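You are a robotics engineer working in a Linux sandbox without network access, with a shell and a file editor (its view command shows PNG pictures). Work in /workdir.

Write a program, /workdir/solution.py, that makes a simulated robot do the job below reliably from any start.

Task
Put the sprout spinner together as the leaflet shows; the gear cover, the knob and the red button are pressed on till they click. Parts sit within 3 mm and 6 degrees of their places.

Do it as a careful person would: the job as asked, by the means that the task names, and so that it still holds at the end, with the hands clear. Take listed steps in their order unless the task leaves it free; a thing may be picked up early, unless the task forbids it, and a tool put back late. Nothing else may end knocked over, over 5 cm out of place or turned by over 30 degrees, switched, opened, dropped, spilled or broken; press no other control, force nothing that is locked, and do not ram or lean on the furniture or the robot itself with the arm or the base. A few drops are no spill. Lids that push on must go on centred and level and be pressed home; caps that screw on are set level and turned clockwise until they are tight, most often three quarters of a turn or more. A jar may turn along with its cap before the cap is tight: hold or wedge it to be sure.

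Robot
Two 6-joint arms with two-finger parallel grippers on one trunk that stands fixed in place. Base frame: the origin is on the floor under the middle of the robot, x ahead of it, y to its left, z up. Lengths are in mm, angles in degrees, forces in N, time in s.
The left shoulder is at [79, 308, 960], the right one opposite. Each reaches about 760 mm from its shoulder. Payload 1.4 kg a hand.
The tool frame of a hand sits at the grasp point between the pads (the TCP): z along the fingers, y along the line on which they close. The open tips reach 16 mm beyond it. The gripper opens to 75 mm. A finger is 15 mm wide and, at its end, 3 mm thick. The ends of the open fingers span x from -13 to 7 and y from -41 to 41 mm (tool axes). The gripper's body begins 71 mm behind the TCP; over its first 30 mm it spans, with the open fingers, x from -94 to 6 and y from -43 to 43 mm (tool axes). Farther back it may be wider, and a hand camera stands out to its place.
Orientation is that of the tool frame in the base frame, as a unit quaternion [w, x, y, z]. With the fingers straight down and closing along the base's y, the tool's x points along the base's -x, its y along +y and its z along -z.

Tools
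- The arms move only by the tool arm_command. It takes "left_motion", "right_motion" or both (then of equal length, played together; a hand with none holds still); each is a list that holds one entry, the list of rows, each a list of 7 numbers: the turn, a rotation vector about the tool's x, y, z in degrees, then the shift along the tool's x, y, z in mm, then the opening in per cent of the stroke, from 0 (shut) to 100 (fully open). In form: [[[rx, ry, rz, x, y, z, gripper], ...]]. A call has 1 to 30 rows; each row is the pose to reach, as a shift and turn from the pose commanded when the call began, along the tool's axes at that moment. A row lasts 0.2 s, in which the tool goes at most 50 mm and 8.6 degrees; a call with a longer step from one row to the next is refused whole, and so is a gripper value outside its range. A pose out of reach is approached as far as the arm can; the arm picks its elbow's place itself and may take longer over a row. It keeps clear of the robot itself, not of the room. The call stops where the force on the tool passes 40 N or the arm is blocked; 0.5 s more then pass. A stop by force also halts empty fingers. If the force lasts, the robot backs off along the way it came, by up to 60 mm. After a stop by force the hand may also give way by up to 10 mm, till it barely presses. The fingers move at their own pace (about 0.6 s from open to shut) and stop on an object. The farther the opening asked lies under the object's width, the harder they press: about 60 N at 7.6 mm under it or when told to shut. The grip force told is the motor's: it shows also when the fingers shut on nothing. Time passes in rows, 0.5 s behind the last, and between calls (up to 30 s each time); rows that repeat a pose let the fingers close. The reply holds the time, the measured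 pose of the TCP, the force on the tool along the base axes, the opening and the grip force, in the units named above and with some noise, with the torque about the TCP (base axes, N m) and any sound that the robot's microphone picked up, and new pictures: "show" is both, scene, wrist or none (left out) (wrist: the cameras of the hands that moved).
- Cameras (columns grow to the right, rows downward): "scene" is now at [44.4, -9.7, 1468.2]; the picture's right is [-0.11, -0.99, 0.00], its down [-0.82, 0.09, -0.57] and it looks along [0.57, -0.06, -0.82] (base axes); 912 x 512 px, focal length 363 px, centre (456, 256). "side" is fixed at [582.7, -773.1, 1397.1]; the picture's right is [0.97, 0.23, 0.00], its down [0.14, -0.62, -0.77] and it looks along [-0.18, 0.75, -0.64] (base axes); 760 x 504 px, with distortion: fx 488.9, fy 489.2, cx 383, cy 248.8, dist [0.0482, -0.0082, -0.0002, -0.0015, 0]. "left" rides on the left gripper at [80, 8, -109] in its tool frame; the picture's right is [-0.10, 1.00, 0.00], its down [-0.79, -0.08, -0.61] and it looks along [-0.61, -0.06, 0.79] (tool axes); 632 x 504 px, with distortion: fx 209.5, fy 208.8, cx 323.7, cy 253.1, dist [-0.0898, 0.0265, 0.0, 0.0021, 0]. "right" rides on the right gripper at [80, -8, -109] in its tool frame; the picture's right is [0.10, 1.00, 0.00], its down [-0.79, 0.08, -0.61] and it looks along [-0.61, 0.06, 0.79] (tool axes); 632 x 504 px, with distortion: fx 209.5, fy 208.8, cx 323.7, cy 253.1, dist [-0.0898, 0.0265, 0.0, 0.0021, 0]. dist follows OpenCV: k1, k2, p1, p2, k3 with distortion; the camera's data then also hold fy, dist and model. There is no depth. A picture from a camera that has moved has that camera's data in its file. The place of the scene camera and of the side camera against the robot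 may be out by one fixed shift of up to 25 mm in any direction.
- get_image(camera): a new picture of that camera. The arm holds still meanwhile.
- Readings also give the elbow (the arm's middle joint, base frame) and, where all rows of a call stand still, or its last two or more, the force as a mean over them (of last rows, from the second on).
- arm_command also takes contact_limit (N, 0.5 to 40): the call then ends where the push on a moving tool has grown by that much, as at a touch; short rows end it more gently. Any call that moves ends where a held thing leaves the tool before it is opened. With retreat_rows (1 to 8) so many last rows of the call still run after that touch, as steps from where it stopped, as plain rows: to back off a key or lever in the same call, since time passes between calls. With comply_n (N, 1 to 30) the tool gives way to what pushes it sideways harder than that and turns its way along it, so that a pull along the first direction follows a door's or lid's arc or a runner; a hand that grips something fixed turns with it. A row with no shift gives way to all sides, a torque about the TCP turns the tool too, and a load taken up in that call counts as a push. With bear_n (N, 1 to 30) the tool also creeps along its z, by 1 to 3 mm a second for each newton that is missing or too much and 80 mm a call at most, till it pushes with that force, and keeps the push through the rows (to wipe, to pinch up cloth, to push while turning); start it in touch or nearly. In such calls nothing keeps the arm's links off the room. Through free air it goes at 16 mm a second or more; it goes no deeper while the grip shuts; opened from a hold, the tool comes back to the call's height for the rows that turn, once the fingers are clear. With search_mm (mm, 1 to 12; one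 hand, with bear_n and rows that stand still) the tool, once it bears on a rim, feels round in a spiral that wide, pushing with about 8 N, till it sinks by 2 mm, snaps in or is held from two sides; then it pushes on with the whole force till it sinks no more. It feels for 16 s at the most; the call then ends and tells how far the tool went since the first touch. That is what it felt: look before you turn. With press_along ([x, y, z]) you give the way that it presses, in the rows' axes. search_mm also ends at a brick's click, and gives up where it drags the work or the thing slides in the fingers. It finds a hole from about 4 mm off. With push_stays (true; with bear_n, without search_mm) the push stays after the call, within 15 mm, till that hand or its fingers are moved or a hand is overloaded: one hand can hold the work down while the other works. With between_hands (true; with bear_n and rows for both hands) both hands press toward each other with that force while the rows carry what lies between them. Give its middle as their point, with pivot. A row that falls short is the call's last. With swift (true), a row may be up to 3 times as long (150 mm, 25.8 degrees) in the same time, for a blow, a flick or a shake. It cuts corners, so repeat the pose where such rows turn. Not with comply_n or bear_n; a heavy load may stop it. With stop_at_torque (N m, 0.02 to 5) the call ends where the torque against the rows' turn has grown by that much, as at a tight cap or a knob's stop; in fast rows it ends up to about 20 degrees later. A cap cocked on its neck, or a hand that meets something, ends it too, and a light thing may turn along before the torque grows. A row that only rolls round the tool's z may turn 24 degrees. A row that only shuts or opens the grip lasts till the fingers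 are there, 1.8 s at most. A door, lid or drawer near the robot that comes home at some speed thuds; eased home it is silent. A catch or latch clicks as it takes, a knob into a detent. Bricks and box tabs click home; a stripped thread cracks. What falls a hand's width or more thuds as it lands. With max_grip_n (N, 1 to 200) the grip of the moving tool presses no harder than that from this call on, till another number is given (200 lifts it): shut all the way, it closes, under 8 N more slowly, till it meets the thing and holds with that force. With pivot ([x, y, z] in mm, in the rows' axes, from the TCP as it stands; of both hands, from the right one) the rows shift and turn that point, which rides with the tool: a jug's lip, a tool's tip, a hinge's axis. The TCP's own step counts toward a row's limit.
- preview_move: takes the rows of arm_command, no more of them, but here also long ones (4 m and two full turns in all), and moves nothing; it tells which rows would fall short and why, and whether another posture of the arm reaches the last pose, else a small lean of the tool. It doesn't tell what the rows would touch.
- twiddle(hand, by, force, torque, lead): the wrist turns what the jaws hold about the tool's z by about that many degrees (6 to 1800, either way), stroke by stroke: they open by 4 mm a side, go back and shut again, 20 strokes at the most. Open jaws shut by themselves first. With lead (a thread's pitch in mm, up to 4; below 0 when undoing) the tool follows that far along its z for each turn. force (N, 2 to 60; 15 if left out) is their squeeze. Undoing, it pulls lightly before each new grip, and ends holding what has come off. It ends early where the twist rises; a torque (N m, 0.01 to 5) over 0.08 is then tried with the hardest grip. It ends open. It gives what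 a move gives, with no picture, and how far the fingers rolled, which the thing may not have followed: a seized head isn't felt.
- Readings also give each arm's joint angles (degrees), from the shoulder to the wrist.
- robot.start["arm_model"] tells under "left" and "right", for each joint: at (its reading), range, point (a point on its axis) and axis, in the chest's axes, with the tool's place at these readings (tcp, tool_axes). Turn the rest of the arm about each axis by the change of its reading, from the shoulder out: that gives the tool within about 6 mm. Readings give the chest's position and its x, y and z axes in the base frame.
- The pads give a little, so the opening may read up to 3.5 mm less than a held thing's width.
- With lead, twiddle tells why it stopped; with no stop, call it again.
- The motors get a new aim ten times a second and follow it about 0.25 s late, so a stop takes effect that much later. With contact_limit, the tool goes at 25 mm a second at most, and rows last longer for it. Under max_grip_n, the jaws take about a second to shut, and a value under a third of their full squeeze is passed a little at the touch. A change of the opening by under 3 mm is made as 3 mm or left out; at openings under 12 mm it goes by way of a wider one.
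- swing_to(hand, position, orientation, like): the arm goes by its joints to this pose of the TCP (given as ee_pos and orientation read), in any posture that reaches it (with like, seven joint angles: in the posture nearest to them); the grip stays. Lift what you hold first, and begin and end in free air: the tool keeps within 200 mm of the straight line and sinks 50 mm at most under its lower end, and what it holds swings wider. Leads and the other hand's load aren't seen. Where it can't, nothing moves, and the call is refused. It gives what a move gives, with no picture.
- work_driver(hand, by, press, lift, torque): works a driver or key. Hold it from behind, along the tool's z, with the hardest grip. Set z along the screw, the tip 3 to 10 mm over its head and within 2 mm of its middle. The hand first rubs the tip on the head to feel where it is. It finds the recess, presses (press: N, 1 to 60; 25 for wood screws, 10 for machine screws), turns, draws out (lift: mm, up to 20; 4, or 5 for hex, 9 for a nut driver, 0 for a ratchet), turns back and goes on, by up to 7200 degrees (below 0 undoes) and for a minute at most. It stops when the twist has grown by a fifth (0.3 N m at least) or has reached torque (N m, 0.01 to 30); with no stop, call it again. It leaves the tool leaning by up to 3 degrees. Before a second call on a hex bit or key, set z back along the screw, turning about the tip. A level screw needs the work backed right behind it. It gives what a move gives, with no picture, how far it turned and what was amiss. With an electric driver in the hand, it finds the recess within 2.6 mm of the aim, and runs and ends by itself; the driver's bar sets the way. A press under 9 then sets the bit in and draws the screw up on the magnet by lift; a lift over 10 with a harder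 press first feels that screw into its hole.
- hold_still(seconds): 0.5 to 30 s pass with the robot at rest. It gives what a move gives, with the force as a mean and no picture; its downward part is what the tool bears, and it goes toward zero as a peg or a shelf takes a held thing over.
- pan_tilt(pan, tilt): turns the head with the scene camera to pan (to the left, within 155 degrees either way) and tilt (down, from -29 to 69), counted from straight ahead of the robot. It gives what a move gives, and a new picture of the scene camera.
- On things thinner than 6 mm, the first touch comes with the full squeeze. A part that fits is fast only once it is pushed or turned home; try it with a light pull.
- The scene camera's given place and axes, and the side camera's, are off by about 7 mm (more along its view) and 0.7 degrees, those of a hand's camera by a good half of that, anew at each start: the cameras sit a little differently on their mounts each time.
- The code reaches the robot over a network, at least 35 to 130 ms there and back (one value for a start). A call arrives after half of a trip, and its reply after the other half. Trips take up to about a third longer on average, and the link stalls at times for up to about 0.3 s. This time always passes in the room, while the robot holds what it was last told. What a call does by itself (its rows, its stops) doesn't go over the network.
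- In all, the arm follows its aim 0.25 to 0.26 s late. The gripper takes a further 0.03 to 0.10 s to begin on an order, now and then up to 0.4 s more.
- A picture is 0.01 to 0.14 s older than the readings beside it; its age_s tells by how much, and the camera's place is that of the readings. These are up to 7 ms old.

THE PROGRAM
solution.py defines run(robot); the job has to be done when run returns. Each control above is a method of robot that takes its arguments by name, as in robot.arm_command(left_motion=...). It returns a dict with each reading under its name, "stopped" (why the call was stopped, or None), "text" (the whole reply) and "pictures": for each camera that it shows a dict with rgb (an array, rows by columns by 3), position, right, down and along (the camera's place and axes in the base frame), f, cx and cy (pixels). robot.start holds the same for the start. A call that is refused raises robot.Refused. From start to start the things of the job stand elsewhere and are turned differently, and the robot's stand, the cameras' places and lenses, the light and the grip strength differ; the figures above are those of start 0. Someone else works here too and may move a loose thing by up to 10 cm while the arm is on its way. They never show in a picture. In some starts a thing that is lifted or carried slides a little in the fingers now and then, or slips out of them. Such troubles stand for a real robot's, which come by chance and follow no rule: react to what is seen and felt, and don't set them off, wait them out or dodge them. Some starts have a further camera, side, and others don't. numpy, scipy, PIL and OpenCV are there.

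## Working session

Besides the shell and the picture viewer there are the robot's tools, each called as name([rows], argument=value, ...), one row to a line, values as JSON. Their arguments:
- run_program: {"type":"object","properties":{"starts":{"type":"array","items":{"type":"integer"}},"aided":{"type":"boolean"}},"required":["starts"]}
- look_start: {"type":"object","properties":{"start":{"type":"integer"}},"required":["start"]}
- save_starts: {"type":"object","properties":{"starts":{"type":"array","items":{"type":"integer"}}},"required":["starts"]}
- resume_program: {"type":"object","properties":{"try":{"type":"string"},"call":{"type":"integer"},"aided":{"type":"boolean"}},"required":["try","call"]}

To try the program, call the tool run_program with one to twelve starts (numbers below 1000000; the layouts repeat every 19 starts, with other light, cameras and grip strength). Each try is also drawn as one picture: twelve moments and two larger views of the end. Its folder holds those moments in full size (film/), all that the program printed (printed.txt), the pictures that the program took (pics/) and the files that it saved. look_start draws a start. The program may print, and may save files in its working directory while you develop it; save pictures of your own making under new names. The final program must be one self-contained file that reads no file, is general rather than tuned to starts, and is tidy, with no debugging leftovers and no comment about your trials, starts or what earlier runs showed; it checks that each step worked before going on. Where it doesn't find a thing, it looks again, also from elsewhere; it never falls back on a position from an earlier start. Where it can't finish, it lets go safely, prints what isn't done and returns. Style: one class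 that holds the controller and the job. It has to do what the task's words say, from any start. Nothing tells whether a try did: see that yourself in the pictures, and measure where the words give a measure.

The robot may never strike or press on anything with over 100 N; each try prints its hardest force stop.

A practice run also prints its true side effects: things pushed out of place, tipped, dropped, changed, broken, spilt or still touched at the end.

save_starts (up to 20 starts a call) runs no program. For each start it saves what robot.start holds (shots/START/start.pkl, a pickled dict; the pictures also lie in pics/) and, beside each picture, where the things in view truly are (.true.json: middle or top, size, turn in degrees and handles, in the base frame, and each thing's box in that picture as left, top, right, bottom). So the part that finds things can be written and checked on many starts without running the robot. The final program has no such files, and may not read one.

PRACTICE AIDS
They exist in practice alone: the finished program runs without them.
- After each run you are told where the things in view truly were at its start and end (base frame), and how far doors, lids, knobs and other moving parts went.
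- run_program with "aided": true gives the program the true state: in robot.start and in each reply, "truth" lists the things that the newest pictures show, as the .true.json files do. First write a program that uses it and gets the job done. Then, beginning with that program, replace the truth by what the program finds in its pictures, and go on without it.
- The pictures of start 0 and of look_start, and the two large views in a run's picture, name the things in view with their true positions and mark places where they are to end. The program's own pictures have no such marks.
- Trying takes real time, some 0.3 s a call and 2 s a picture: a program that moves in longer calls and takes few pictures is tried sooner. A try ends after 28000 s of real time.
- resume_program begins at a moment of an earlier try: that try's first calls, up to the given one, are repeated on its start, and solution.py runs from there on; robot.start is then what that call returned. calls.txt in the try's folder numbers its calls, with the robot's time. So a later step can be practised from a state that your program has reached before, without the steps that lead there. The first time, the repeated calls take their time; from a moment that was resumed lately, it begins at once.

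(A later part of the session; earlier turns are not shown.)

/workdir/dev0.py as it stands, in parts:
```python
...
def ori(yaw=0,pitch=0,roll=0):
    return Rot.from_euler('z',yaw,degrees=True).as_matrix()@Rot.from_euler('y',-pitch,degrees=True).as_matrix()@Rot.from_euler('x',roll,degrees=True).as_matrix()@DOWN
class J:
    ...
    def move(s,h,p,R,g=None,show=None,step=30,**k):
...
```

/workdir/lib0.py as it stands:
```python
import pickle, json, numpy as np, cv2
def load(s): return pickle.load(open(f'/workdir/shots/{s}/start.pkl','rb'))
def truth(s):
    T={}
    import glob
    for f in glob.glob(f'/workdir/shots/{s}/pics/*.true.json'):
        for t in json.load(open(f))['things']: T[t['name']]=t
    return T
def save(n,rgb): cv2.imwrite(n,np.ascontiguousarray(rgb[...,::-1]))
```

```bash
cd /workdir; cat > kin.py <<'E'
import numpy as np
from scipy.spatial.transform import Rotation as Rot
def rot(w): return Rot.from_rotvec(w).as_matrix()
class Arm:
    def __init__(s,m,chest=np.array([0,0,960.])):
        k=[0,1,3,4,5,6]; s.k=k
        s.at=np.radians(m['at'])[k]; s.rng=np.radians(m['range'])[k]
        s.pt=np.array(m['point'])[k]+chest; s.ax=np.array(m['axis'])[k]; s.ax/=np.linalg.norm(s.ax,axis=1)[:,None]
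        s.tcp=np.array(m['tcp'])+chest; u,_,v=np.linalg.svd(np.array(m['tool_axes']).T); s.R=u@v
    def fk(s,q):
        R=np.eye(3);t=np.zeros(3);A=[];P=[]
        for i in range(6):
            A.append(R@s.ax[i]);P.append(R@s.pt[i]+t)
            Ri=rot(s.ax[i]*(q[i]-s.at[i])); t=t+R@(s.pt[i]-Ri@s.pt[i]); R=R@Ri
        return R@s.tcp+t,R@s.R,np.array(A),np.array(P)
    def ik(s,p,R,q=None):
        q=np.radians([0,25,70,45,90,0.]) if q is None else q.copy()
        for it in range(60):
            p0,R0,A,P=s.fk(q)
            e=np.r_[p-p0,200*Rot.from_matrix(R@R0.T).as_rotvec()]
            if np.linalg.norm(e)<.05: break
            J=np.vstack([np.cross(A,p0-P).T,200*A.T])
            dq=np.linalg.solve(J.T@J+25*np.eye(6),J.T@e); dq*=min(1,.4/np.abs(dq).max())
            q=np.clip(q+dq,s.rng[:,0],s.rng[:,1])
        return q,np.linalg.norm(e)
E
python3 - <<'E'
from lib0 import *; from kin import *; from dev0 import ori
for s in (2,5):
  d=load(s)
  for h in ('left','right'):
    a=Arm(d['arm_model'][h]); p,R,A,P=a.fk(np.radians([0,0,90,90,90,0.])); print(h,np.round(p,1),np.round(R,3).tolist(),np.round(A,3).tolist(),np.round(P,1).tolist())
d=load(2);a=Arm(d['arm_model']['right'])
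print(a.fk(np.radians([16.4, 4.6,93.0, 52.9, 93.4, 5.7]))[0],[418.4, -199.9, 1019.4])
print(a.fk(np.radians([26.9, 54.0,69.9, -17.5, 106.5, 4.3]))[0],[689.5,-30.6,919.9])
print('min tilt for radial distance (from 60,-300), z')
for z in (765,800,860,900,950):
    out=[]
    for r in range(300,701,40):
        best=None
        for t in range(-20,80,2):
            q,e=a.ik(np.array([60+r,-300,z]),ori(0,t))
            if e<.5 and q[2]>np.radians(28) and q[3]<np.radians(84): best=t;break
        out.append((r,best))
    print(z,out)
E
```

```text
left [ 281.   300.  1043.7] [[-1.0, 0.0, 0.0], [0.0, 1.0, 0.0], [-0.0, 0.0, -1.0]] [[0.0, 0.0, -1.0], [0.0, 1.0, 0.0], [0.0, 1.0, 0.0], [0.0, 1.0, -0.0], [1.0, -0.0, 0.0], [-0.0, -0.0, 1.0]] [[60.0, 300.0, 919.1], [79.9, 300.0, 960.0], [80.0, 299.9, 1224.0], [324.9, 300.0, 1284.0], [364.5, 300.0, 1210.0], [325.0, 300.0, 1174.7]]
right [ 281.  -300.  1043.7] [[-1.0, 0.0, 0.0], [0.0, 1.0, 0.0], [-0.0, 0.0, -1.0]] [[0.0, 0.0, 1.0], [0.0, 1.0, 0.0], [0.0, 1.0, -0.0], [0.0, 1.0, -0.0], [-1.0, 0.0, -0.0], [0.0, 0.0, -1.0]] [[60.0, -300.0, 919.1], [80.0, -300.0, 960.0], [79.9, -300.0, 1224.0], [324.9, -300.0, 1284.0], [364.5, -300.1, 1210.0], [325.0, -300.0, 1174.7]]
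left [ 281.   300.  1043.7] [[-1.0, 0.0, 0.0], [0.0, 1.0, -0.0], [-0.0, -0.0, -1.0]] [[0.0, 0.0, -1.0], [0.0, 1.0, 0.0], [0.0, 1.0, -0.0], [0.0, 1.0, -0.0], [1.0, -0.0, 0.0], [-0.0, 0.0, 1.0]] [[60.0, 300.0, 919.1], [79.9, 300.0, 960.0], [80.0, 300.0, 1224.0], [325.0, 299.9, 1284.0], [364.5, 300.0, 1210.0], [325.0, 300.0, 1174.7]]
right [ 281.  -300.1 1043.7] [[-1.0, 0.0, -0.0], [0.0, 1.0, 0.0], [0.0, 0.0, -1.0]] [[0.0, 0.0, 1.0], [0.0, 1.0, 0.0], [0.0, 1.0, -0.0], [0.0, 1.0, -0.0], [-1.0, 0.0, 0.0], [-0.0, 0.0, -1.0]] [[60.0, -300.0, 919.1], [80.0, -300.0, 960.0], [80.1, -300.0, 1224.0], [325.0, -299.9, 1284.0], [364.5, -300.0, 1210.0], [325.0, -300.0, 1174.7]]
[ 418.56455185 -200.23865013 1019.6066578 ] [418.4, -199.9, 1019.4]
[688.95878789 -30.38927251 920.18344848] [689.5, -30.6, 919.9]
min tilt for radial distance (from 60,-300), z
765 [(300, -20), (340, -20), (380, -20), (420, -14), (460, -6), (500, 4), (540, 14), (580, 24), (620, 32), (660, 42), (700, 54)]
800 [(300, -20), (340, -20), (380, -20), (420, -12), (460, -4), (500, 6), (540, 14), (580, 24), (620, 34), (660, 44), (700, 54)]
860 [(300, -20), (340, -20), (380, -14), (420, -8), (460, 0), (500, 8), (540, 18), (580, 28), (620, 36), (660, 46), (700, 56)]
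900 [(300, -20), (340, -14), (380, -10), (420, -4), (460, 4), (500, 12), (540, 20), (580, 30), (620, 38), (660, 48), (700, 58)]
950 [(300, -10), (340, -6), (380, -2), (420, 4), (460, 10), (500, 16), (540, 26), (580, 34), (620, 42), (660, 52), (700, 62)]
```

```bash
cd /workdir
cat >> dev0.py <<'E'
from kin import *
def reach(a,p,R):
    q,e=a.ik(np.array(p,float),R); return e<.5 and q[2]>np.radians(24) and q[3]<np.radians(86)
def radial(h,p): return np.degrees(np.arctan2(p[1]-(300 if h=='left' else -300),p[0]-60))
def auto(a,h,p,t0=0,dy=0):
    for t in range(int(t0),90,2):
        R=ori(radial(h,p),t)@rot(np.radians([0,0,-dy]))
        if reach(a,p,R): return R
    raise Exception('no reach %s'%p)
E
cat > solution.py <<'E'
import sys; sys.path.insert(0,'/workdir')
from dev0 import *
def run(robot):
    j=J(robot); A={h:Arm(robot.start['arm_model'][h]) for h in ('left','right')}
    T={t['name']:t for t in robot.start['truth']}
    print(robot.start['truth'] if not isinstance(robot.start['truth'],list) else robot.start['truth'][0])
    out=[]
    def shot(h,p,t0=0,dy=0,tag=''):
        o=j.move(h,p,auto(A[h],h,p,t0,dy),show='wrist'); o=dict(o); o['tag']=tag; o['hand']=h; out.append(o)
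    def go(h,p,t0=0,dy=0): j.move(h,p,auto(A[h],h,p,t0,dy))
    go('right',[380,-380,1020],10)
    go('left',[420,200,1020],20)
    for y in (90,0):
      for (x,z) in [(715,985),(690,920),(665,880)]:
        shot('left',[x,y,z],40,tag='leaf')
      go('left',[650,y,1000],40)
    go('left',[420,250,1020],20)
    for y in (-180,-90):
      go('right',[600,y,1000],40)
      for (x,z) in [(715,985),(690,920),(665,880)]:
        shot('right',[x,y,z],40,tag='leaf')
    go('right',[500,-250,1000],20)
    for h,names in (('right',['spinner lid','large gear','spinner crank','crank knob','gear cover','spinner bowl']),('left',['small gear','brake button','drive plate','spinner basket','spinner bowl'])):
        for n in names:
            c=np.array(T[n]['centre']); top=T[n]['foot_top_z'][1]
            far=c[0]>450 and n!='crank knob'
            go(h,[c[0]-20,c[1],930])
            for t0,dy,dx,dz in ((-20,0,20,25),(0,0,25,22),(20,0,25,22),(0,70,0,25),(0,-70,0,25)):
                if far: dx-=20;dz+=10
                shot(h,[c[0]+dx,c[1],top+dz],t0,dy,tag=n)
            go(h,[c[0]-20,c[1],930])
        go(h,[350,-380 if h=='right' else 350,1000])
    pickle.dump(out,open('shots.pkl','wb'))
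E
```

```text
(no output)
```

run_program(starts=[2], aided=true)

```text
start 2: the program ran to its end; ended at 246 s after 99 calls; force stops 0; side effects: none; picture: runs/004_start2/film.png
truly, at the start (base frame, mm): spinner bowl middle [524.0, -30.0, 799.0], turned -90.0 degrees; spinner basket middle [544.0, 160.0, 783.0], turned -90.0 degrees; drive plate middle [525.0, 348.0, 765.0], turned -128.0 degrees; spinner lid middle [529.0, -265.0, 763.0], turned -90.0 degrees; small gear middle [358.0, 123.0, 766.0], turned -57.0 degrees; large gear middle [403.0, -244.0, 771.0], turned -14.0 degrees; spinner crank middle [354.0, -347.0, 767.0], turned 171.0 degrees; gear cover middle [388.0, -27.0, 763.0], turned 9.0 degrees; crank knob middle [480.0, -407.0, 769.0], turned 13.0 degrees; brake button middle [390.0, 300.0, 763.0], turned -23.0 degrees; spinner board middle [474.0, -30.0, 755.0], turned -90.0 degrees
truly, at the end (base frame, mm): spinner bowl middle [529.0, -32.0, 799.0], turned -89.0 degrees; spinner basket middle [544.0, 160.0, 783.0], turned -90.0 degrees; drive plate middle [525.0, 348.0, 765.0], turned -128.0 degrees; spinner lid middle [529.0, -265.0, 763.0], turned -90.0 degrees; small gear middle [358.0, 123.0, 766.0], turned -57.0 degrees; large gear middle [403.0, -244.0, 771.0], turned -14.0 degrees; spinner crank middle [354.0, -347.0, 767.0], turned 171.0 degrees; gear cover middle [388.0, -27.0, 763.0], turned 9.0 degrees; crank knob middle [480.0, -407.0, 769.0], turned 13.0 degrees; brake button middle [390.0, 300.0, 763.0], turned -23.0 degrees; spinner board middle [474.0, -30.0, 755.0], turned -90.0 degrees; spinner leaflet middle [744.0, -51.0, 873.0], turned -91.0 degrees
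truly, parts that move: door lever turns from 0 (shut) to 40 (open) degrees: -0 at the start, -0 to -0 on the way, -0 at the end
12.   -2.7] F [1.7, -0.9, -0.1] q [-9.3, 23.2, 0.0, 96.8, 29.1, 79.3, -1.7] None
left [505. 348. 810.] err [-22.7  -4.2  95.1] [ -7.4 -12.9  -3. ] F [-1.0, 0.3, -1.2] q [-15.1, 30.4, 0.0, 85.3, 54.0, 79.3, 59.0] None
left [505. 348. 810.] err [-22.1  -3.   92.5] [ -7.6 -12.3  -2. ] F [1.0, 0.4, 0.1] q [-4.0, 27.8, 0.0, 87.0, 53.4, 81.4, -69.0] None
left [505. 348. 930.] err [-47.9  11.4  87.1] [ -7.4 -12.2  -2.6] F [-1.8, -0.7, -1.4] q [-12.1, 26.9, 0.0, 62.2, 76.4, 79.5, -6.9] None
left [524. 160. 930.] err [-58.7  13.7 120.5] [ -7.6 -12.7  -2.5] F [-0.1, -0.1, -0.3] q [15.7, 24.3, 0.0, 59.4, 72.0, 85.3, -2.3] None
left [544. 160. 845.] err [-42.1   2.6 128.8] [ -7.7 -13.   -2.8] F [-0.4, -0.1, 0.6] q [15.8, 32.1, 0.0, 65.1, 60.2, 85.5, -1.9] None
left [549. 160. 842.] err [-41.5   1.9 125.6] [ -7.4 -12.2  -2.7] F [1.7, -0.9, 0.2] q [15.7, 32.2, 0.0, 66.7, 57.4, 85.5, -1.6] None
left [549. 160. 842.] err [-41.    0.6 125.3] [ -7.5 -12.5  -2.5] F [1.8, -0.8, -0.4] q [15.7, 22.1, 0.0, 84.8, 39.0, 85.4, -0.7] None
left [524. 160. 845.] err [-41.2   1.3 122. ] [ -7.3 -13.1  -2.7] F [-1.3, 0.2, -0.9] q [11.3, 30.1, 0.0, 70.8, 65.0, 85.0, 62.4] None
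left [524. 160. 845.] err [-40.9   3.  118.1] [ -7.6 -12.4  -2.1] F [1.6, -0.5, -0.1] q [22.2, 29.2, 0.0, 71.9, 64.6, 87.4, -66.5] None
left [524. 160. 930.] err [-57.8  12.2 115.3] [ -7.7 -12.4  -3.2] F [-1.1, 0.0, -1.5] q [15.9, 24.7, 0.0, 60.0, 71.5, 85.2, -2.7] None
left [504. -30. 930.] err [-53.2 118.1 125.6] [-4.4 -3.7  7.7] F [-1.5, 0.8, -1.8] q [27.7, 21.5, 0.0, 64.4, 62.7, 87.9, -0.2] None
left [524. -30. 878.] err [-61.4 115.7 157. ] [-4.9 -4.4  7. ] F [0.1, -0.5, -0.6] q [27.2, 22.0, 0.0, 68.7, 56.9, 87.8, -0.2] None
left [529. -30. 875.] err [-66.4 115.8 160. ] [-4.9 -4.4  6.7] F [-0.4, 0.0, -0.3] q [27.2, 22.0, 0.0, 68.7, 56.9, 87.8, -0.2] None
left [529. -30. 875.] err [-66.4 115.8 159.9] [-4.9 -4.4  6.7] F [-0.2, -0.4, 0.6] q [27.2, 22.0, 0.0, 68.7, 56.9, 87.8, -0.2] None
left [504. -30. 878.] err [-62.7 112.5 153.1] [-4.3 -4.5  6.8] F [1.0, -2.3, 0.7] q [23.1, 22.0, 0.0, 69.5, 66.6, 86.4, 64.1] None
left [504. -30. 878.] err [-64.6 114.  155.4] [-28.5  13.8  92.4] F [-4.6, 2.3, -3.1] q [26.9, 27.9, 0.0, 57.9, 71.8, 87.6, 18.4] None
left [504. -30. 930.] err [-72.1 135.6 146.7] [-28.2  14.1  91.5] F [0.8, -1.2, 0.2] q [24.0, 15.6, 0.0, 67.6, 73.8, 96.1, 84.9] None
left [ 350  350 1000] err [ -53.1 -295.8  106.1] [-19.2  -9.1  66.5] F [1.4, -0.6, 1.1] q [41.1, -2.4, 0.0, 81.9, 80.7, 93.4, 117.5] None
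```

```bash
cd /workdir; cut -c1-170 runs/004_start2/printed.txt | head -82
```

```text
{'name': 'spinner bowl', 'centre': [524.0, -30.0, 799.0], 'size': [194.0, 150.0, 87.0], 'yaw': -90.0, 'tilt': 0, 'foot_top_z': [756.0, 843.0]}
right [ 380 -380 1020] err [-2.4 -1.3  0.3] [-0.   0.1 -0.4] F [-1.3, 0.5, -0.7] q [-14.3, 13.5, 0.0, 79.3, 77.1, 90.1, 0.1] None
left [ 420  200 1020] err [-1.8  2.5 -0.6] [ 0.4 -0.   0.6] F [-1.1, 0.5, -2.1] q [15.4, 13.7, 0.0, 80.0, 66.4, 90.5, 0.2] None
left [715  90 985] err [ 1.2  1.3 -0.3] [0.1 0.2 0.1] F [-2.0, 0.3, -0.5] q [17.7, 60.5, 0.0, 32.5, 25.2, 90.0, 0.0] None
left [690  90 920] err [ 1.1 -0.1  1. ] [-0.2 -0.4  0.2] F [0.2, -0.9, 0.7] q [18.4, 64.2, 0.0, 32.1, 33.3, 90.1, 0.1] None
left [665  90 880] err [ 1.1  1.9 -0.1] [-0.  -0.3  0.2] F [0.8, -0.1, -0.1] q [19.0, 65.4, 0.0, 34.3, 37.9, 90.0, 0.0] None
left [ 650   90 1000] err [3.1 1.8 5.5] [-0.1 -0.5  0.2] F [-3.5, -0.4, 0.3] q [19.3, 60.2, 0.0, 18.5, 52.8, 89.8, -0.1] None
left [715   0 985] err [-1.1  3.2  1.8] [0.1 0.3 0.2] F [-1.1, 0.8, 0.8] q [24.4, 64.7, 0.0, 30.3, 15.3, 90.0, 0.1] None
left [690   0 920] err [0.2 1.6 0.2] [-0.2 -0.2  0. ] F [-8.6, 5.0, -0.2] q [25.3, 68.3, 0.0, 29.5, 24.0, 89.9, 0.0] None
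left [665   0 880] err [-0.9  1.6 -0.9] [ 0.  -0.   0.1] F [-0.8, 1.0, 0.2] q [26.3, 68.7, 0.0, 32.5, 28.7, 90.0, 0.0] None
left [ 650    0 1000] err [ 0.4  2.8 -5.3] [0.4 0.4 0.1] F [2.2, -0.6, -0.1] q [26.7, 58.5, 0.0, 29.4, 36.6, 90.0, -0.2] None
left [ 420  250 1020] err [ 2.3 -2.2 -1.8] [-0.1  0.2  0.3] F [-0.4, -0.3, -0.8] q [8.3, 12.4, 0.0, 82.0, 65.7, 90.2, 0.6] None
right [ 600 -180 1000] err [0.5 0.1 2. ] [ 0.1 -0.1 -0.1] F [-4.5, -0.1, -2.9] q [12.5, 38.6, 0.0, 54.2, 47.0, 90.0, 0.2] None
right [ 715 -180  985] err [-0.9  1.4  0.3] [-0.   0.   0.1] F [7.5, 1.6, 0.6] q [10.5, 58.4, 0.0, 32.1, 33.5, 90.0, 0.0] None
right [ 690 -180  920] err [ 1.9 -0.7  4.4] [ 0.1 -0.3 -0.1] F [1.1, -0.3, -0.2] q [10.7, 66.2, 0.0, 23.7, 45.8, 90.0, 0.0] None
right [ 665 -180  880] err [-0.8 -1.6  0.5] [-0.1  0.3 -0.1] F [-6.9, -1.6, 0.2] q [11.1, 58.0, 0.0, 47.3, 35.0, 90.1, 0.0] None
right [ 600  -90 1000] err [ 0.4 -0.7 -4.1] [-0.1  0.2  0.1] F [-0.9, -0.2, -1.3] q [21.1, 48.8, 0.0, 37.7, 53.7, 89.8, -0.2] None
right [715 -90 985] err [-2.   2.2  2.2] [-0.  -0.2  0.2] F [-0.2, 1.2, 0.4] q [18.1, 58.9, 0.0, 35.2, 23.8, 90.2, 0.0] None
right [690 -90 920] err [1.3 0.5 2.4] [-0.  -0.1 -0. ] F [-4.5, -1.9, -0.9] q [18.5, 65.6, 0.0, 28.9, 35.5, 90.1, 0.0] None
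right [665 -90 880] err [ 1.9 -0.1  5. ] [ 0.1 -0.3 -0. ] F [-1.1, 0.1, -0.5] q [19.1, 66.6, 0.0, 30.9, 40.2, 90.0, 0.0] None
right [ 500 -250 1000] err [ 1.1  2.8 -2.9] [-0.1  0.3 -0.2] F [1.4, 0.7, -0.9] q [6.9, 31.5, 0.0, 60.1, 68.6, 90.2, 0.5] None
right [ 509. -265.  930.] err [0.1 1.7 1.1] [-0.  -0.2  0.1] F [-1.3, 0.1, -0.2] q [4.7, 52.8, 0.0, 38.5, 84.4, 90.0, 0.0] None
right [ 529. -265.  806.] err [-0.6  0.8  0.8] [-0.  -0.1  0.2] F [-2.0, 0.2, -0.6] q [4.4, 71.4, 0.0, 32.2, 78.5, 90.0, -0.1] None
right [ 534. -265.  803.] err [ 0.9  1.2 -4.1] [-0.   0.1  0.2] F [1.8, 0.8, -1.5] q [4.4, 70.4, 0.0, 35.5, 74.2, 90.0, -0.1] None
right [ 534. -265.  803.] err [-0.1  0.6 -3.5] [0.  0.3 0.2] F [0.7, 0.9, -0.8] q [4.3, 45.0, 0.0, 83.6, 31.7, 90.0, -0.1] None
right [ 509. -265.  806.] err [1.3 0.  2.8] [ 0.3 -0.4 -0.4] F [0.0, 0.1, 0.5] q [9.4, 51.4, 0.0, 69.8, 58.4, 89.7, -64.7] None
right [ 509. -265.  806.] err [-0.3  1.5 -2.8] [0.1 0.4 0.3] F [0.6, -0.3, 0.2] q [-0.5, 52.3, 0.0, 69.5, 58.6, 90.0, 64.7] None
right [ 509. -265.  930.] err [-0.4 -1.5  0.9] [-0.  -0.1 -0.3] F [-2.7, -1.5, -0.3] q [4.3, 52.6, 0.0, 39.0, 84.2, 90.0, 0.2] None
right [ 383. -244.  930.] err [-0.1 -1.2 -2.5] [-0.   0.2  0. ] F [1.9, 0.4, -0.3] q [9.6, 23.0, 0.0, 88.9, 68.4, 90.0, -0.1] None
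right [ 423. -244.  811.] err [-1.5 -0.8  1.3] [ 0.1 -0.3  0.3] F [-0.1, 0.0, 0.8] q [8.7, 59.0, 0.0, 61.4, 79.3, 90.0, -0.3] None
right [ 428. -244.  808.] err [-0.3  0.4 -2. ] [-0.   0.2  0.2] F [1.6, -0.6, -0.4] q [8.7, 40.8, 0.0, 89.9, 49.7, 90.0, -0.1] None
right [ 428. -244.  808.] err [ 0.3  0.4 -1.8] [-0.  0. -0.] F [1.6, -0.3, -1.0] q [8.7, 24.9, 0.0, 116.1, 19.1, 90.1, 0.1] None
right [ 403. -244.  811.] err [0.2 0.2 0.8] [ 0.3 -0.2 -0.5] F [-1.0, 0.0, 0.6] q [15.7, 30.0, 0.0, 106.4, 43.3, 89.8, -63.1] None
right [ 403. -244.  811.] err [ 0.6  0.6 -1.4] [-0.1  0.2  0.5] F [0.7, 0.0, -0.1] q [3.0, 30.8, 0.0, 105.9, 43.6, 90.1, 63.2] None
right [ 383. -244.  930.] err [ 0.  -1.2 -1.9] [-0.   0.2 -0.4] F [0.6, -0.7, -1.1] q [9.6, 22.8, 0.0, 88.9, 68.4, 90.0, 0.2] None
right [ 334. -347.  930.] err [-0.1 -1.9 -0.6] [-0.2 -0.1 -0.3] F [1.3, 0.1, 0.0] q [-10.0, 11.9, 0.0, 102.9, 65.1, 90.2, 0.0] None
right [ 374. -347.  804.] err [ 0.8 -1.   0.9] [-0.  -0.2 -0.2] F [-1.8, 0.2, -0.6] q [-8.7, 48.6, 0.0, 83.1, 68.0, 90.0, 0.0] None
right [ 379. -347.  801.] err [ 0.3 -0.7 -0.9] [-0.1  0.  -0.1] F [-0.2, 0.4, -0.5] q [-8.4, 31.9, 0.0, 106.6, 41.5, 90.1, 0.1] None
right [ 379. -347.  801.] err [ 0.2 -0.4 -0.7] [-0.   0.3  0.1] F [1.3, -0.7, -0.6] q [-8.4, 17.0, 0.0, 129.4, 13.8, 90.1, -0.1] None
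right [ 354. -347.  804.] err [ 0.   0.4 -0.1] [ 0.2 -0.  -0.2] F [-1.2, -0.4, 0.7] q [-1.6, 22.4, 0.0, 120.8, 36.8, 89.9, -62.2] None
right [ 354. -347.  804.] err [ 0.4 -0.1 -1.6] [-0.   0.3  0.4] F [0.6, -0.9, -0.2] q [-16.6, 22.9, 0.0, 120.3, 37.0, 90.0, 62.1] None
right [ 334. -347.  930.] err [ 0.4 -1.1 -1.2] [ 0.1  0.2 -0.4] F [-0.1, 0.3, -1.0] q [-10.0, 12.4, 0.0, 102.6, 65.3, 89.9, 0.1] None
right [ 460. -407.  930.] err [0.  0.9 1.5] [-0.  -0.2  0.3] F [-2.7, 0.8, -0.6] q [-14.8, 44.8, 0.0, 53.4, 81.6, 90.0, -0.1] None
right [ 500. -407.  807.] err [-1.8 -0.6  2.2] [-0.1 -0.2 -0.1] F [-4.2, 0.9, -0.2] q [-13.8, 69.4, 0.0, 36.4, 80.0, 90.0, 0.0] None
right [ 505. -407.  804.] err [-0.6 -1.1 -2.8] [ 0.   0.2 -0. ] F [2.7, -0.7, -0.1] q [-13.7, 62.1, 0.0, 51.3, 66.8, 90.0, 0.0] None
right [ 505. -407.  804.] err [ 0.1 -0.7 -2.8] [-0.   0.3 -0. ] F [1.9, -0.3, -0.3] q [-13.6, 41.3, 0.0, 89.8, 29.2, 90.1, -0.1] None
right [ 480. -407.  807.] err [0.7 0.5 1.8] [ 0.2 -0.4 -0.5] F [-1.6, -0.1, -0.4] q [-9.1, 47.3, 0.0, 77.2, 55.1, 89.7, -64.3] None
right [ 480. -407.  807.] err [ 0.   0.5 -3.5] [0.1 0.4 0.5] F [1.7, -0.5, -0.5] q [-19.5, 48.3, 0.0, 76.9, 55.2, 90.0, 64.5] None
right [ 460. -407.  930.] err [ 0.8 -1.4 -2.1] [ 0.1  0.2 -0.1] F [0.7, -0.8, 0.2] q [-15.2, 45.7, 0.0, 52.7, 81.8, 89.9, 0.0] None
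right [368. -27. 930.] err [-0.6  0.6  0.8] [ 0.5 -0.3 -0.1] F [-1.0, -1.2, -0.4] q [41.6, 43.4, 0.0, 55.9, 80.1, 89.9, 0.2] None
right [408. -27. 796.] err [-9.4  2.2 30. ] [-0.7  1.1  0.2] F [2.3, 5.1, 10.4] q [38.9, 75.0, 0.0, 23.1, 93.0, 89.7, 0.5] None
right [413. -27. 793.] err [-7.7  7.8 30.2] [ 1.  -0.8  0.5] F [-10.6, -3.6, 8.2] q [38.9, 55.0, 0.0, 59.6, 64.2, 89.8, 0.8] None
right [413. -27. 793.] err [-7.4  8.3 13.1] [0.7 0.5 0.4] F [-3.5, 1.5, 6.2] q [38.8, 38.2, 0.0, 94.2, 27.6, 89.3, 1.0] None
right [388. -27. 796.] err [-0.8 -0.2  2.1] [ 0.3 -0.1 -0.2] F [-0.5, -1.4, 0.8] q [45.1, 46.5, 0.0, 81.3, 51.8, 89.8, -64.4] None
right [388. -27. 796.] err [-1.9  2.8 -1. ] [0.1 0.2 0.6] F [1.4, 0.7, -0.3] q [34.8, 47.5, 0.0, 80.4, 52.2, 89.8, 64.5] None
right [368. -27. 930.] err [-0.9 -0.9 -4.1] [-0.2  0.3 -0.3] F [-4.2, -3.1, -1.4] q [41.5, 44.3, 0.0, 55.7, 80.4, 90.0, 0.3] None
right [504. -30. 930.] err [-0.6 -1.2 -1.5] [-0.  -0.1  0.3] F [-6.2, -4.3, -1.5] q [31.3, 58.2, 0.0, 29.1, 74.8, 90.1, -0.3] None
right [524. -30. 878.] err [ 0.2 -1.7  2.2] [ 0.1 -0.3  0.1] F [-3.1, -2.8, 0.0] q [30.1, 62.0, 0.0, 33.1, 66.6, 90.0, -0.2] None
right [529. -30. 875.] err [ 0.4 -0.6  3.2] [ 0.2 -0.4  0.1] F [0.1, 0.6, 0.7] q [29.9, 65.4, 0.0, 27.0, 69.3, 90.0, -0.2] None
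right [529. -30. 875.] err [-3.8 -2.3 -9.6] [-0.8  1.1  0.1] F [-3.2, -3.3, -2.8] q [29.9, 60.6, 0.0, 39.1, 61.6, 90.0, -0.2] None
right [504. -30. 878.] err [-0.3 -0.1 -3.5] [-0.1  0.2 -0.2] F [-0.5, 1.5, -0.5] q [35.9, 62.2, 0.0, 34.4, 75.7, 90.6, -65.2] None
right [504. -30. 878.] err [-2.3 -0.1 -2.6] [-14.7  -8.9 122.5] F [2.8, 1.6, -1.8] q [35.4, 69.8, 0.0, 18.8, 83.4, 90.6, -49.7] None
right [504. -30. 930.] err [-14.7  -0.2 -10. ] [-15.1  -7.5 118.6] F [0.0, -0.1, -0.4] q [34.1, 50.8, 0.0, 44.8, 81.5, 82.5, -117.3] None
right [ 350 -380 1000] err [156.2 351.4 -62.2] [  1.6 -12.7 164.6] F [2.9, 2.1, 1.0] q [33.3, 56.8, 0.0, 29.7, 88.6, 82.7, -116.1] None
left [338. 123. 930.] err [-0.4  1.1  0.3] [-0.  -0.1 -0. ] F [-0.8, 0.7, -0.6] q [32.4, 22.7, 0.0, 88.5, 68.6, 90.0, -0.1] None
left [378. 123. 802.] err [-30.3  -0.9  96.9] [ -7.8 -12.9  -2.7] F [-0.9, 0.1, 1.1] q [31.7, 31.0, 0.0, 84.6, 69.3, 89.9, -0.1] None
left [383. 123. 799.] err [-29.7  -0.3  94.7] [ -7.6 -12.4  -2.4] F [1.4, -1.2, 0.2] q [31.0, 14.3, 0.0, 107.6, 43.6, 89.6, -0.1] None
left [383. 123. 799.] err [-29.9  -0.3  95.4] [ -7.6 -12.3  -2.4] F [0.8, -0.3, 0.2] q [30.9, -1.3, 0.0, 130.0, 16.8, 89.5, 0.0] None
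left [358. 123. 802.] err [-29.6   1.4  90.5] [ -7.3 -13.1  -2.8] F [-1.1, 0.8, -0.1] q [25.5, 4.8, 0.0, 120.8, 39.5, 88.7, 62.1] None
left [358. 123. 802.] err [-29.9   1.1  89.4] [ -7.5 -12.5  -2.1] F [1.0, -0.5, 0.0] q [41.4, 5.4, 0.0, 120.5, 39.7, 92.4, -61.6] None
left [338. 123. 930.] err [-55.3  18.6  79.6] [ -7.4 -12.8  -2.7] F [-0.9, -0.7, -0.1] q [36.0, -3.4, 0.0, 100.4, 68.3, 91.1, 0.6] None
left [370. 300. 930.] err [-48.3  18.3  65. ] [ -7.4 -12.6  -2.3] F [-0.6, -0.1, -0.7] q [-8.3, -3.2, 0.0, 103.7, 68.2, 80.7, -9.6] None
left [410. 300. 796.] err [-20.2  -3.   78.9] [ -7.9 -12.8  -2.6] F [-0.9, 0.4, 0.1] q [-2.0, 33.0, 0.0, 88.0, 66.6, 83.3, -6.4] None
left [415. 300. 793.] err [-18.8  -3.8  79.2] [ -7.6 -12.2  -2.8] F [2.1, -0.1, 0.4] q [-2.9, 17.0, 0.0, 109.4, 41.8, 81.6, -4.9] None
left [415. 300. 793.] err [-18.   -3.4  80.9] [ -7.4 -12.6  -2.8] F [-0.1, -0.2, -0.1] q [-4.0, 1.6, 0.0, 131.8, 14.5, 79.9, -2.7] None
left [390. 300. 796.] err [-19.   -2.7  75.6] [ -7.3 -12.7  -2.8] F [-0.5, 0.5, -0.4] q [-11.5, 8.9, 0.0, 122.6, 37.6, 80.1, 56.6] None
left [390. 300. 796.] err [-19.8  -2.   74.4] [ -7.7 -12.4  -2. ] F [-0.4, 0.3, -0.6] q [4.0, 5.4, 0.0, 124.4, 37.3, 83.0, -67.3] None
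left [370. 300. 930.] err [-47.   16.9  63.3] [ -7.4 -12.3  -3. ] F [-0.5, -0.9, -0.7] q [-7.8, -2.6, 0.0, 103.4, 68.2, 80.8, -9.9] None
left [505. 348. 930.] err [-49.1  14.   89.2] [ -7.1 -12.8  -2.9] F [-1.9, -0.9, -1.6] q [-12.4, 26.4, 0.0, 62.6, 76.3, 79.5, -7.5] None
left [525. 348. 810.] err [-23.2  -2.4 100.2] [ -7.8 -12.7  -2.5] F [-0.1, -0.4, -0.3] q [-9.1, 41.8, 0.0, 62.9, 66.0, 80.2, -5.1] None
left [530. 348. 807.] err [-22.6  -3.6  97.7] [ -7.7 -12.2  -2.5] F [1.5, 0.3, -0.1] q [-8.8, 41.7, 0.0, 64.3, 63.3, 80.4, -4.6] None
left [530. 348. 807.] err [-21.   -4.8  98.1] [ -7.4 -12.   -2.7] F [1.7, -0.9, -0.1] q [-9.3, 23.2, 0.0, 96.8, 29.1, 79.3, -1.7] None
```

```bash
cd /workdir; cat >> lib0.py <<'E'
def camK(p):
    return np.array([[p['f'],0,p['cx']],[0,p.get('fy',p['f']),p['cy']],[0,0,1.]]), np.array(p.get('dist',np.zeros(5)),float)
def camR(p): return np.array([p['right'],p['down'],p['along']],float)
def proj(p,X):
    K,D=camK(p); Xc=(np.array(X,float).reshape(-1,3)-p['position'])@camR(p).T
    return cv2.projectPoints(Xc,np.zeros(3),np.zeros(3),K,D)[0].reshape(-1,2)
def ortho(p,c,ex,ey,w,h,s):
    u,v=np.meshgrid((np.arange(w)-w/2)*s,(np.arange(h)-h/2)*s)
    X=np.array(c)+u[...,None]*np.array(ex)+v[...,None]*np.array(ey)
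    m=proj(p,X).reshape(h,w,2).astype(np.float32)
    return cv2.remap(p['rgb'],m[...,0],m[...,1],cv2.INTER_CUBIC)
def virt(p,c,half,n=400):
    "undistorted view looking at c, upright"
    z=np.array(c,float)-p['position']; z/=np.linalg.norm(z); x=-np.array(p['right']); x=x-z*(x@z); x/=np.linalg.norm(x); y=np.cross(z,x)
    return ortho(p,c,x,y,n,n,2*half/n)
def grid(ims,n):
    ims=list(ims)
    while len(ims)%n: ims.append(ims[0]*0)
    return np.vstack([np.hstack(ims[i:i+n]) for i in range(0,len(ims),n)])
def gam(im,g=.7): return (255*(im/255.)**g).astype(np.uint8)
E
python3 - <<'E'
from lib0 import *
S=pickle.load(open('runs/004_start2/shots.pkl','rb'))
for o in S:
    if 'short' in o['text'] or 'reach' in o['text']: print([l for l in o['text'].split('\n') if 'short' in l or 'reach' in l], [k for k in o.keys()]); break
t=np.radians(27); ex=[0,-1,0]; ey=[-np.sin(t),0,-np.cos(t)]
L=[o for o in S if o['tag']=='leaf']
save('v/a.png',grid([gam(ortho(o['pictures'][o['hand']],[744,-51,880],ex,ey,500,400,.85)) for o in L],3))
E
```

```text
['right hand out of reach, approached as far as the arm can: row 3 (row 3: joint 4 at its end (1 is at the shoulder); short by 2.0 mm and 3.0 degrees)'] ['stopped', 'text', 't', 'left_ee_pos', 'left_orientation', 'left_wrist_force', 'left_torque', 'left_gripper_width', 'left_gripper_force', 'left_joint angles', 'left_elbow', 'right_ee_pos', 'right_orientation', 'right_wrist_force', 'right_torque', 'right_gripper_width', 'right_gripper_force', 'right_joint angles', 'right_elbow', 'right hand out of reach, approached as far as the arm can', "right joints allow a turn about the tool's z of", 'chest position', 'chest axes', 'head pan, tilt', 'truth', 'pictures', 'tag', 'hand']
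```

View /workdir/v/a.png

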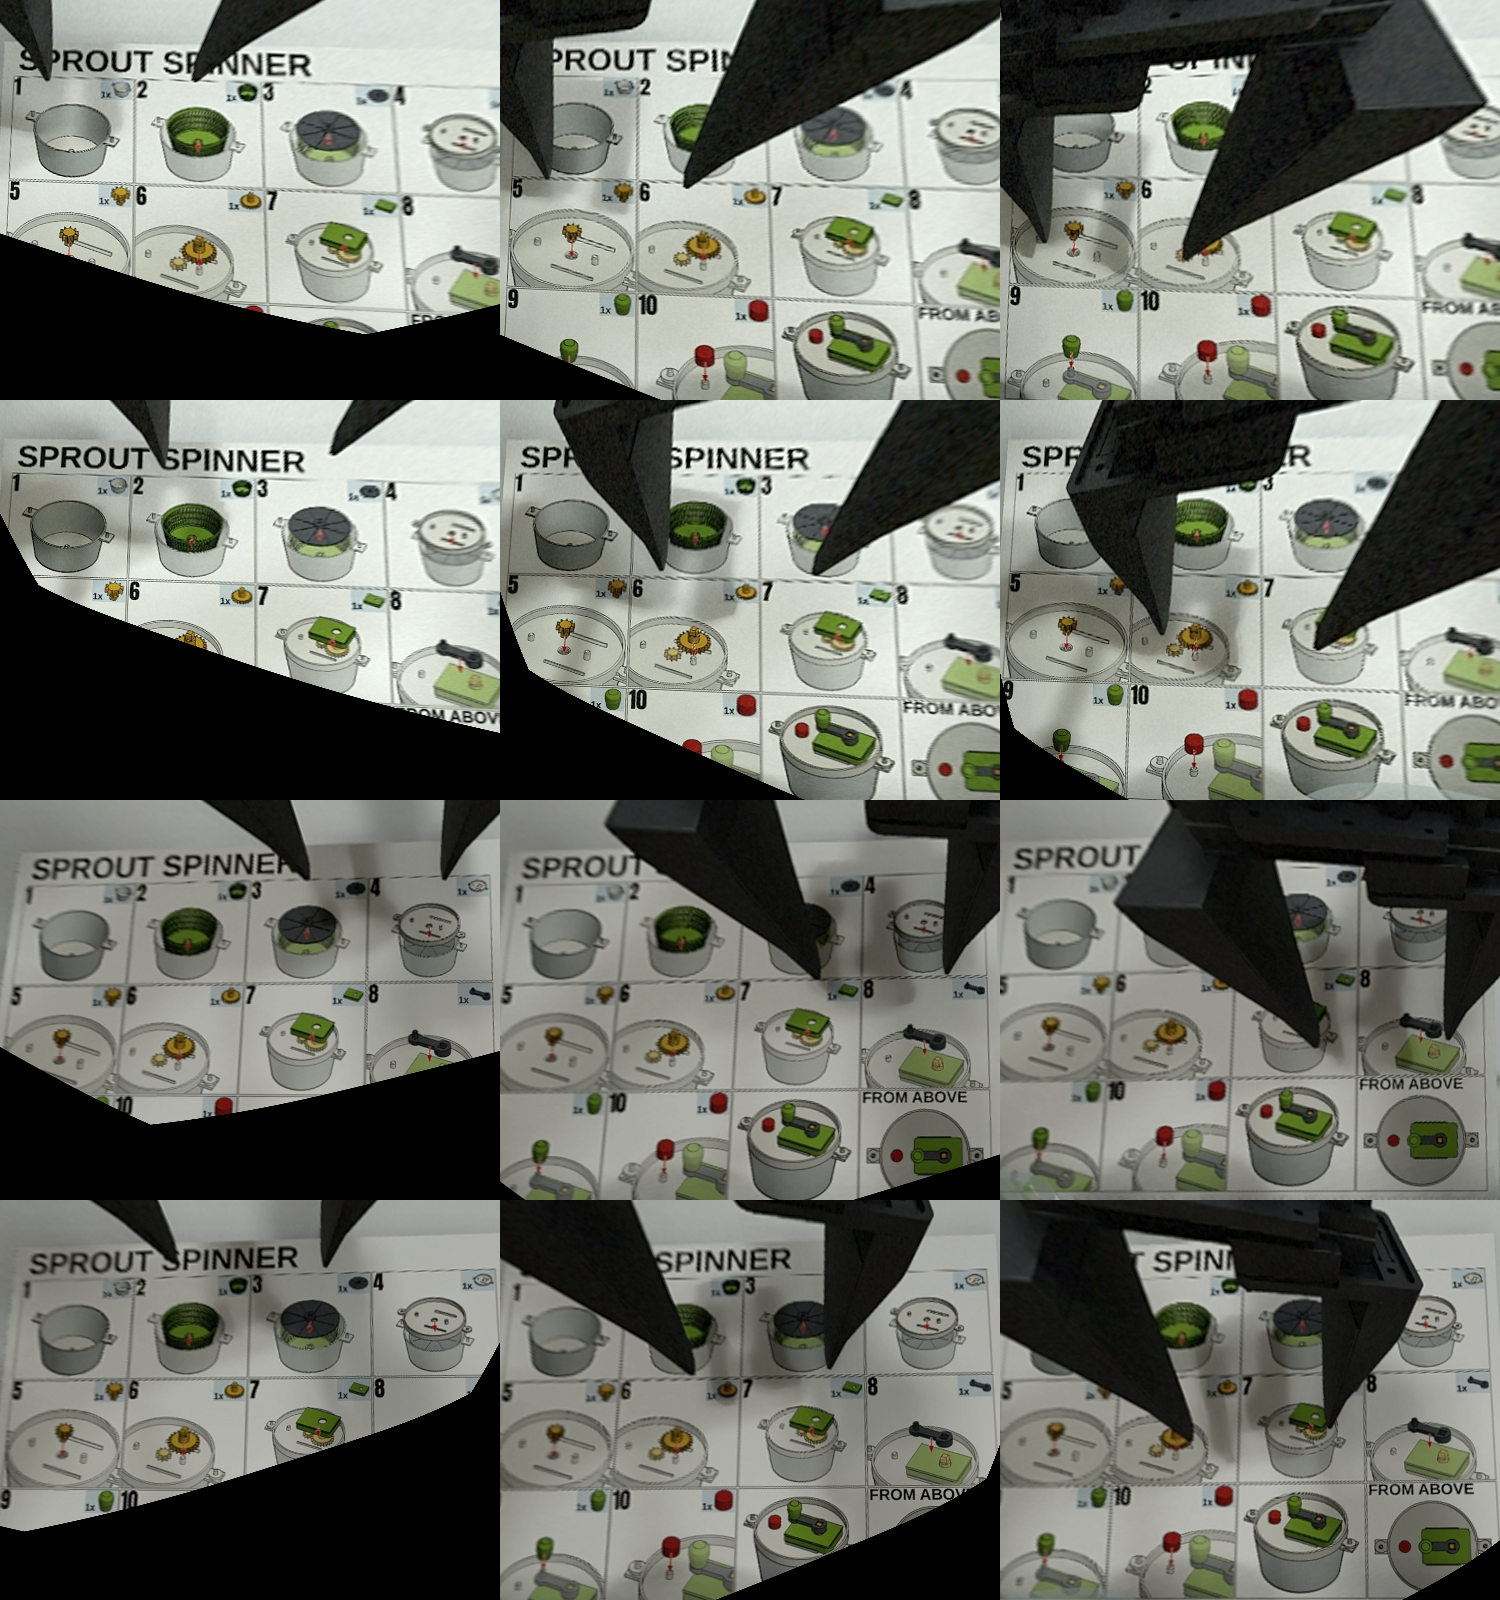

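```bash
cd /workdir; python3 - <<'E'
from lib0 import *
S=pickle.load(open('runs/004_start2/shots.pkl','rb'))
t=np.radians(27); ex=np.array([0,-1,0]); ey=np.array([-np.sin(t),0,-np.cos(t)])
L=[o for o in S if o['tag']=='leaf']
def pan(i,u,v):
    o=L[i]; c=np.array([744,-51,880])+ex*(u-250)*.85+ey*(v-200)*.85
    return gam(ortho(o['pictures'][o['hand']],c,ex,ey,400,340,.3))
save('v/a.png',grid([pan(4,440,130) if 0 else pan(10,430,130),pan(4,65,235),pan(4,185,235),pan(11,315,230),pan(10,435,235),pan(2,65,350),pan(5,200,340),pan(11,320,335),pan(8,430,335)],3))
T=truth(2)
ims=[]
for n,half in (('spinner lid',110),('spinner bowl',120)):
    for o in S:
        if o['tag']==n and o['hand']=='right': ims.append(gam(virt(o['pictures']['right'],T[n]['centre'],half,500)))
save('v/b.png',grid([ims[i] for i in (0,2,3,4,5,8)],3))
E
```

```text
(no output)
```

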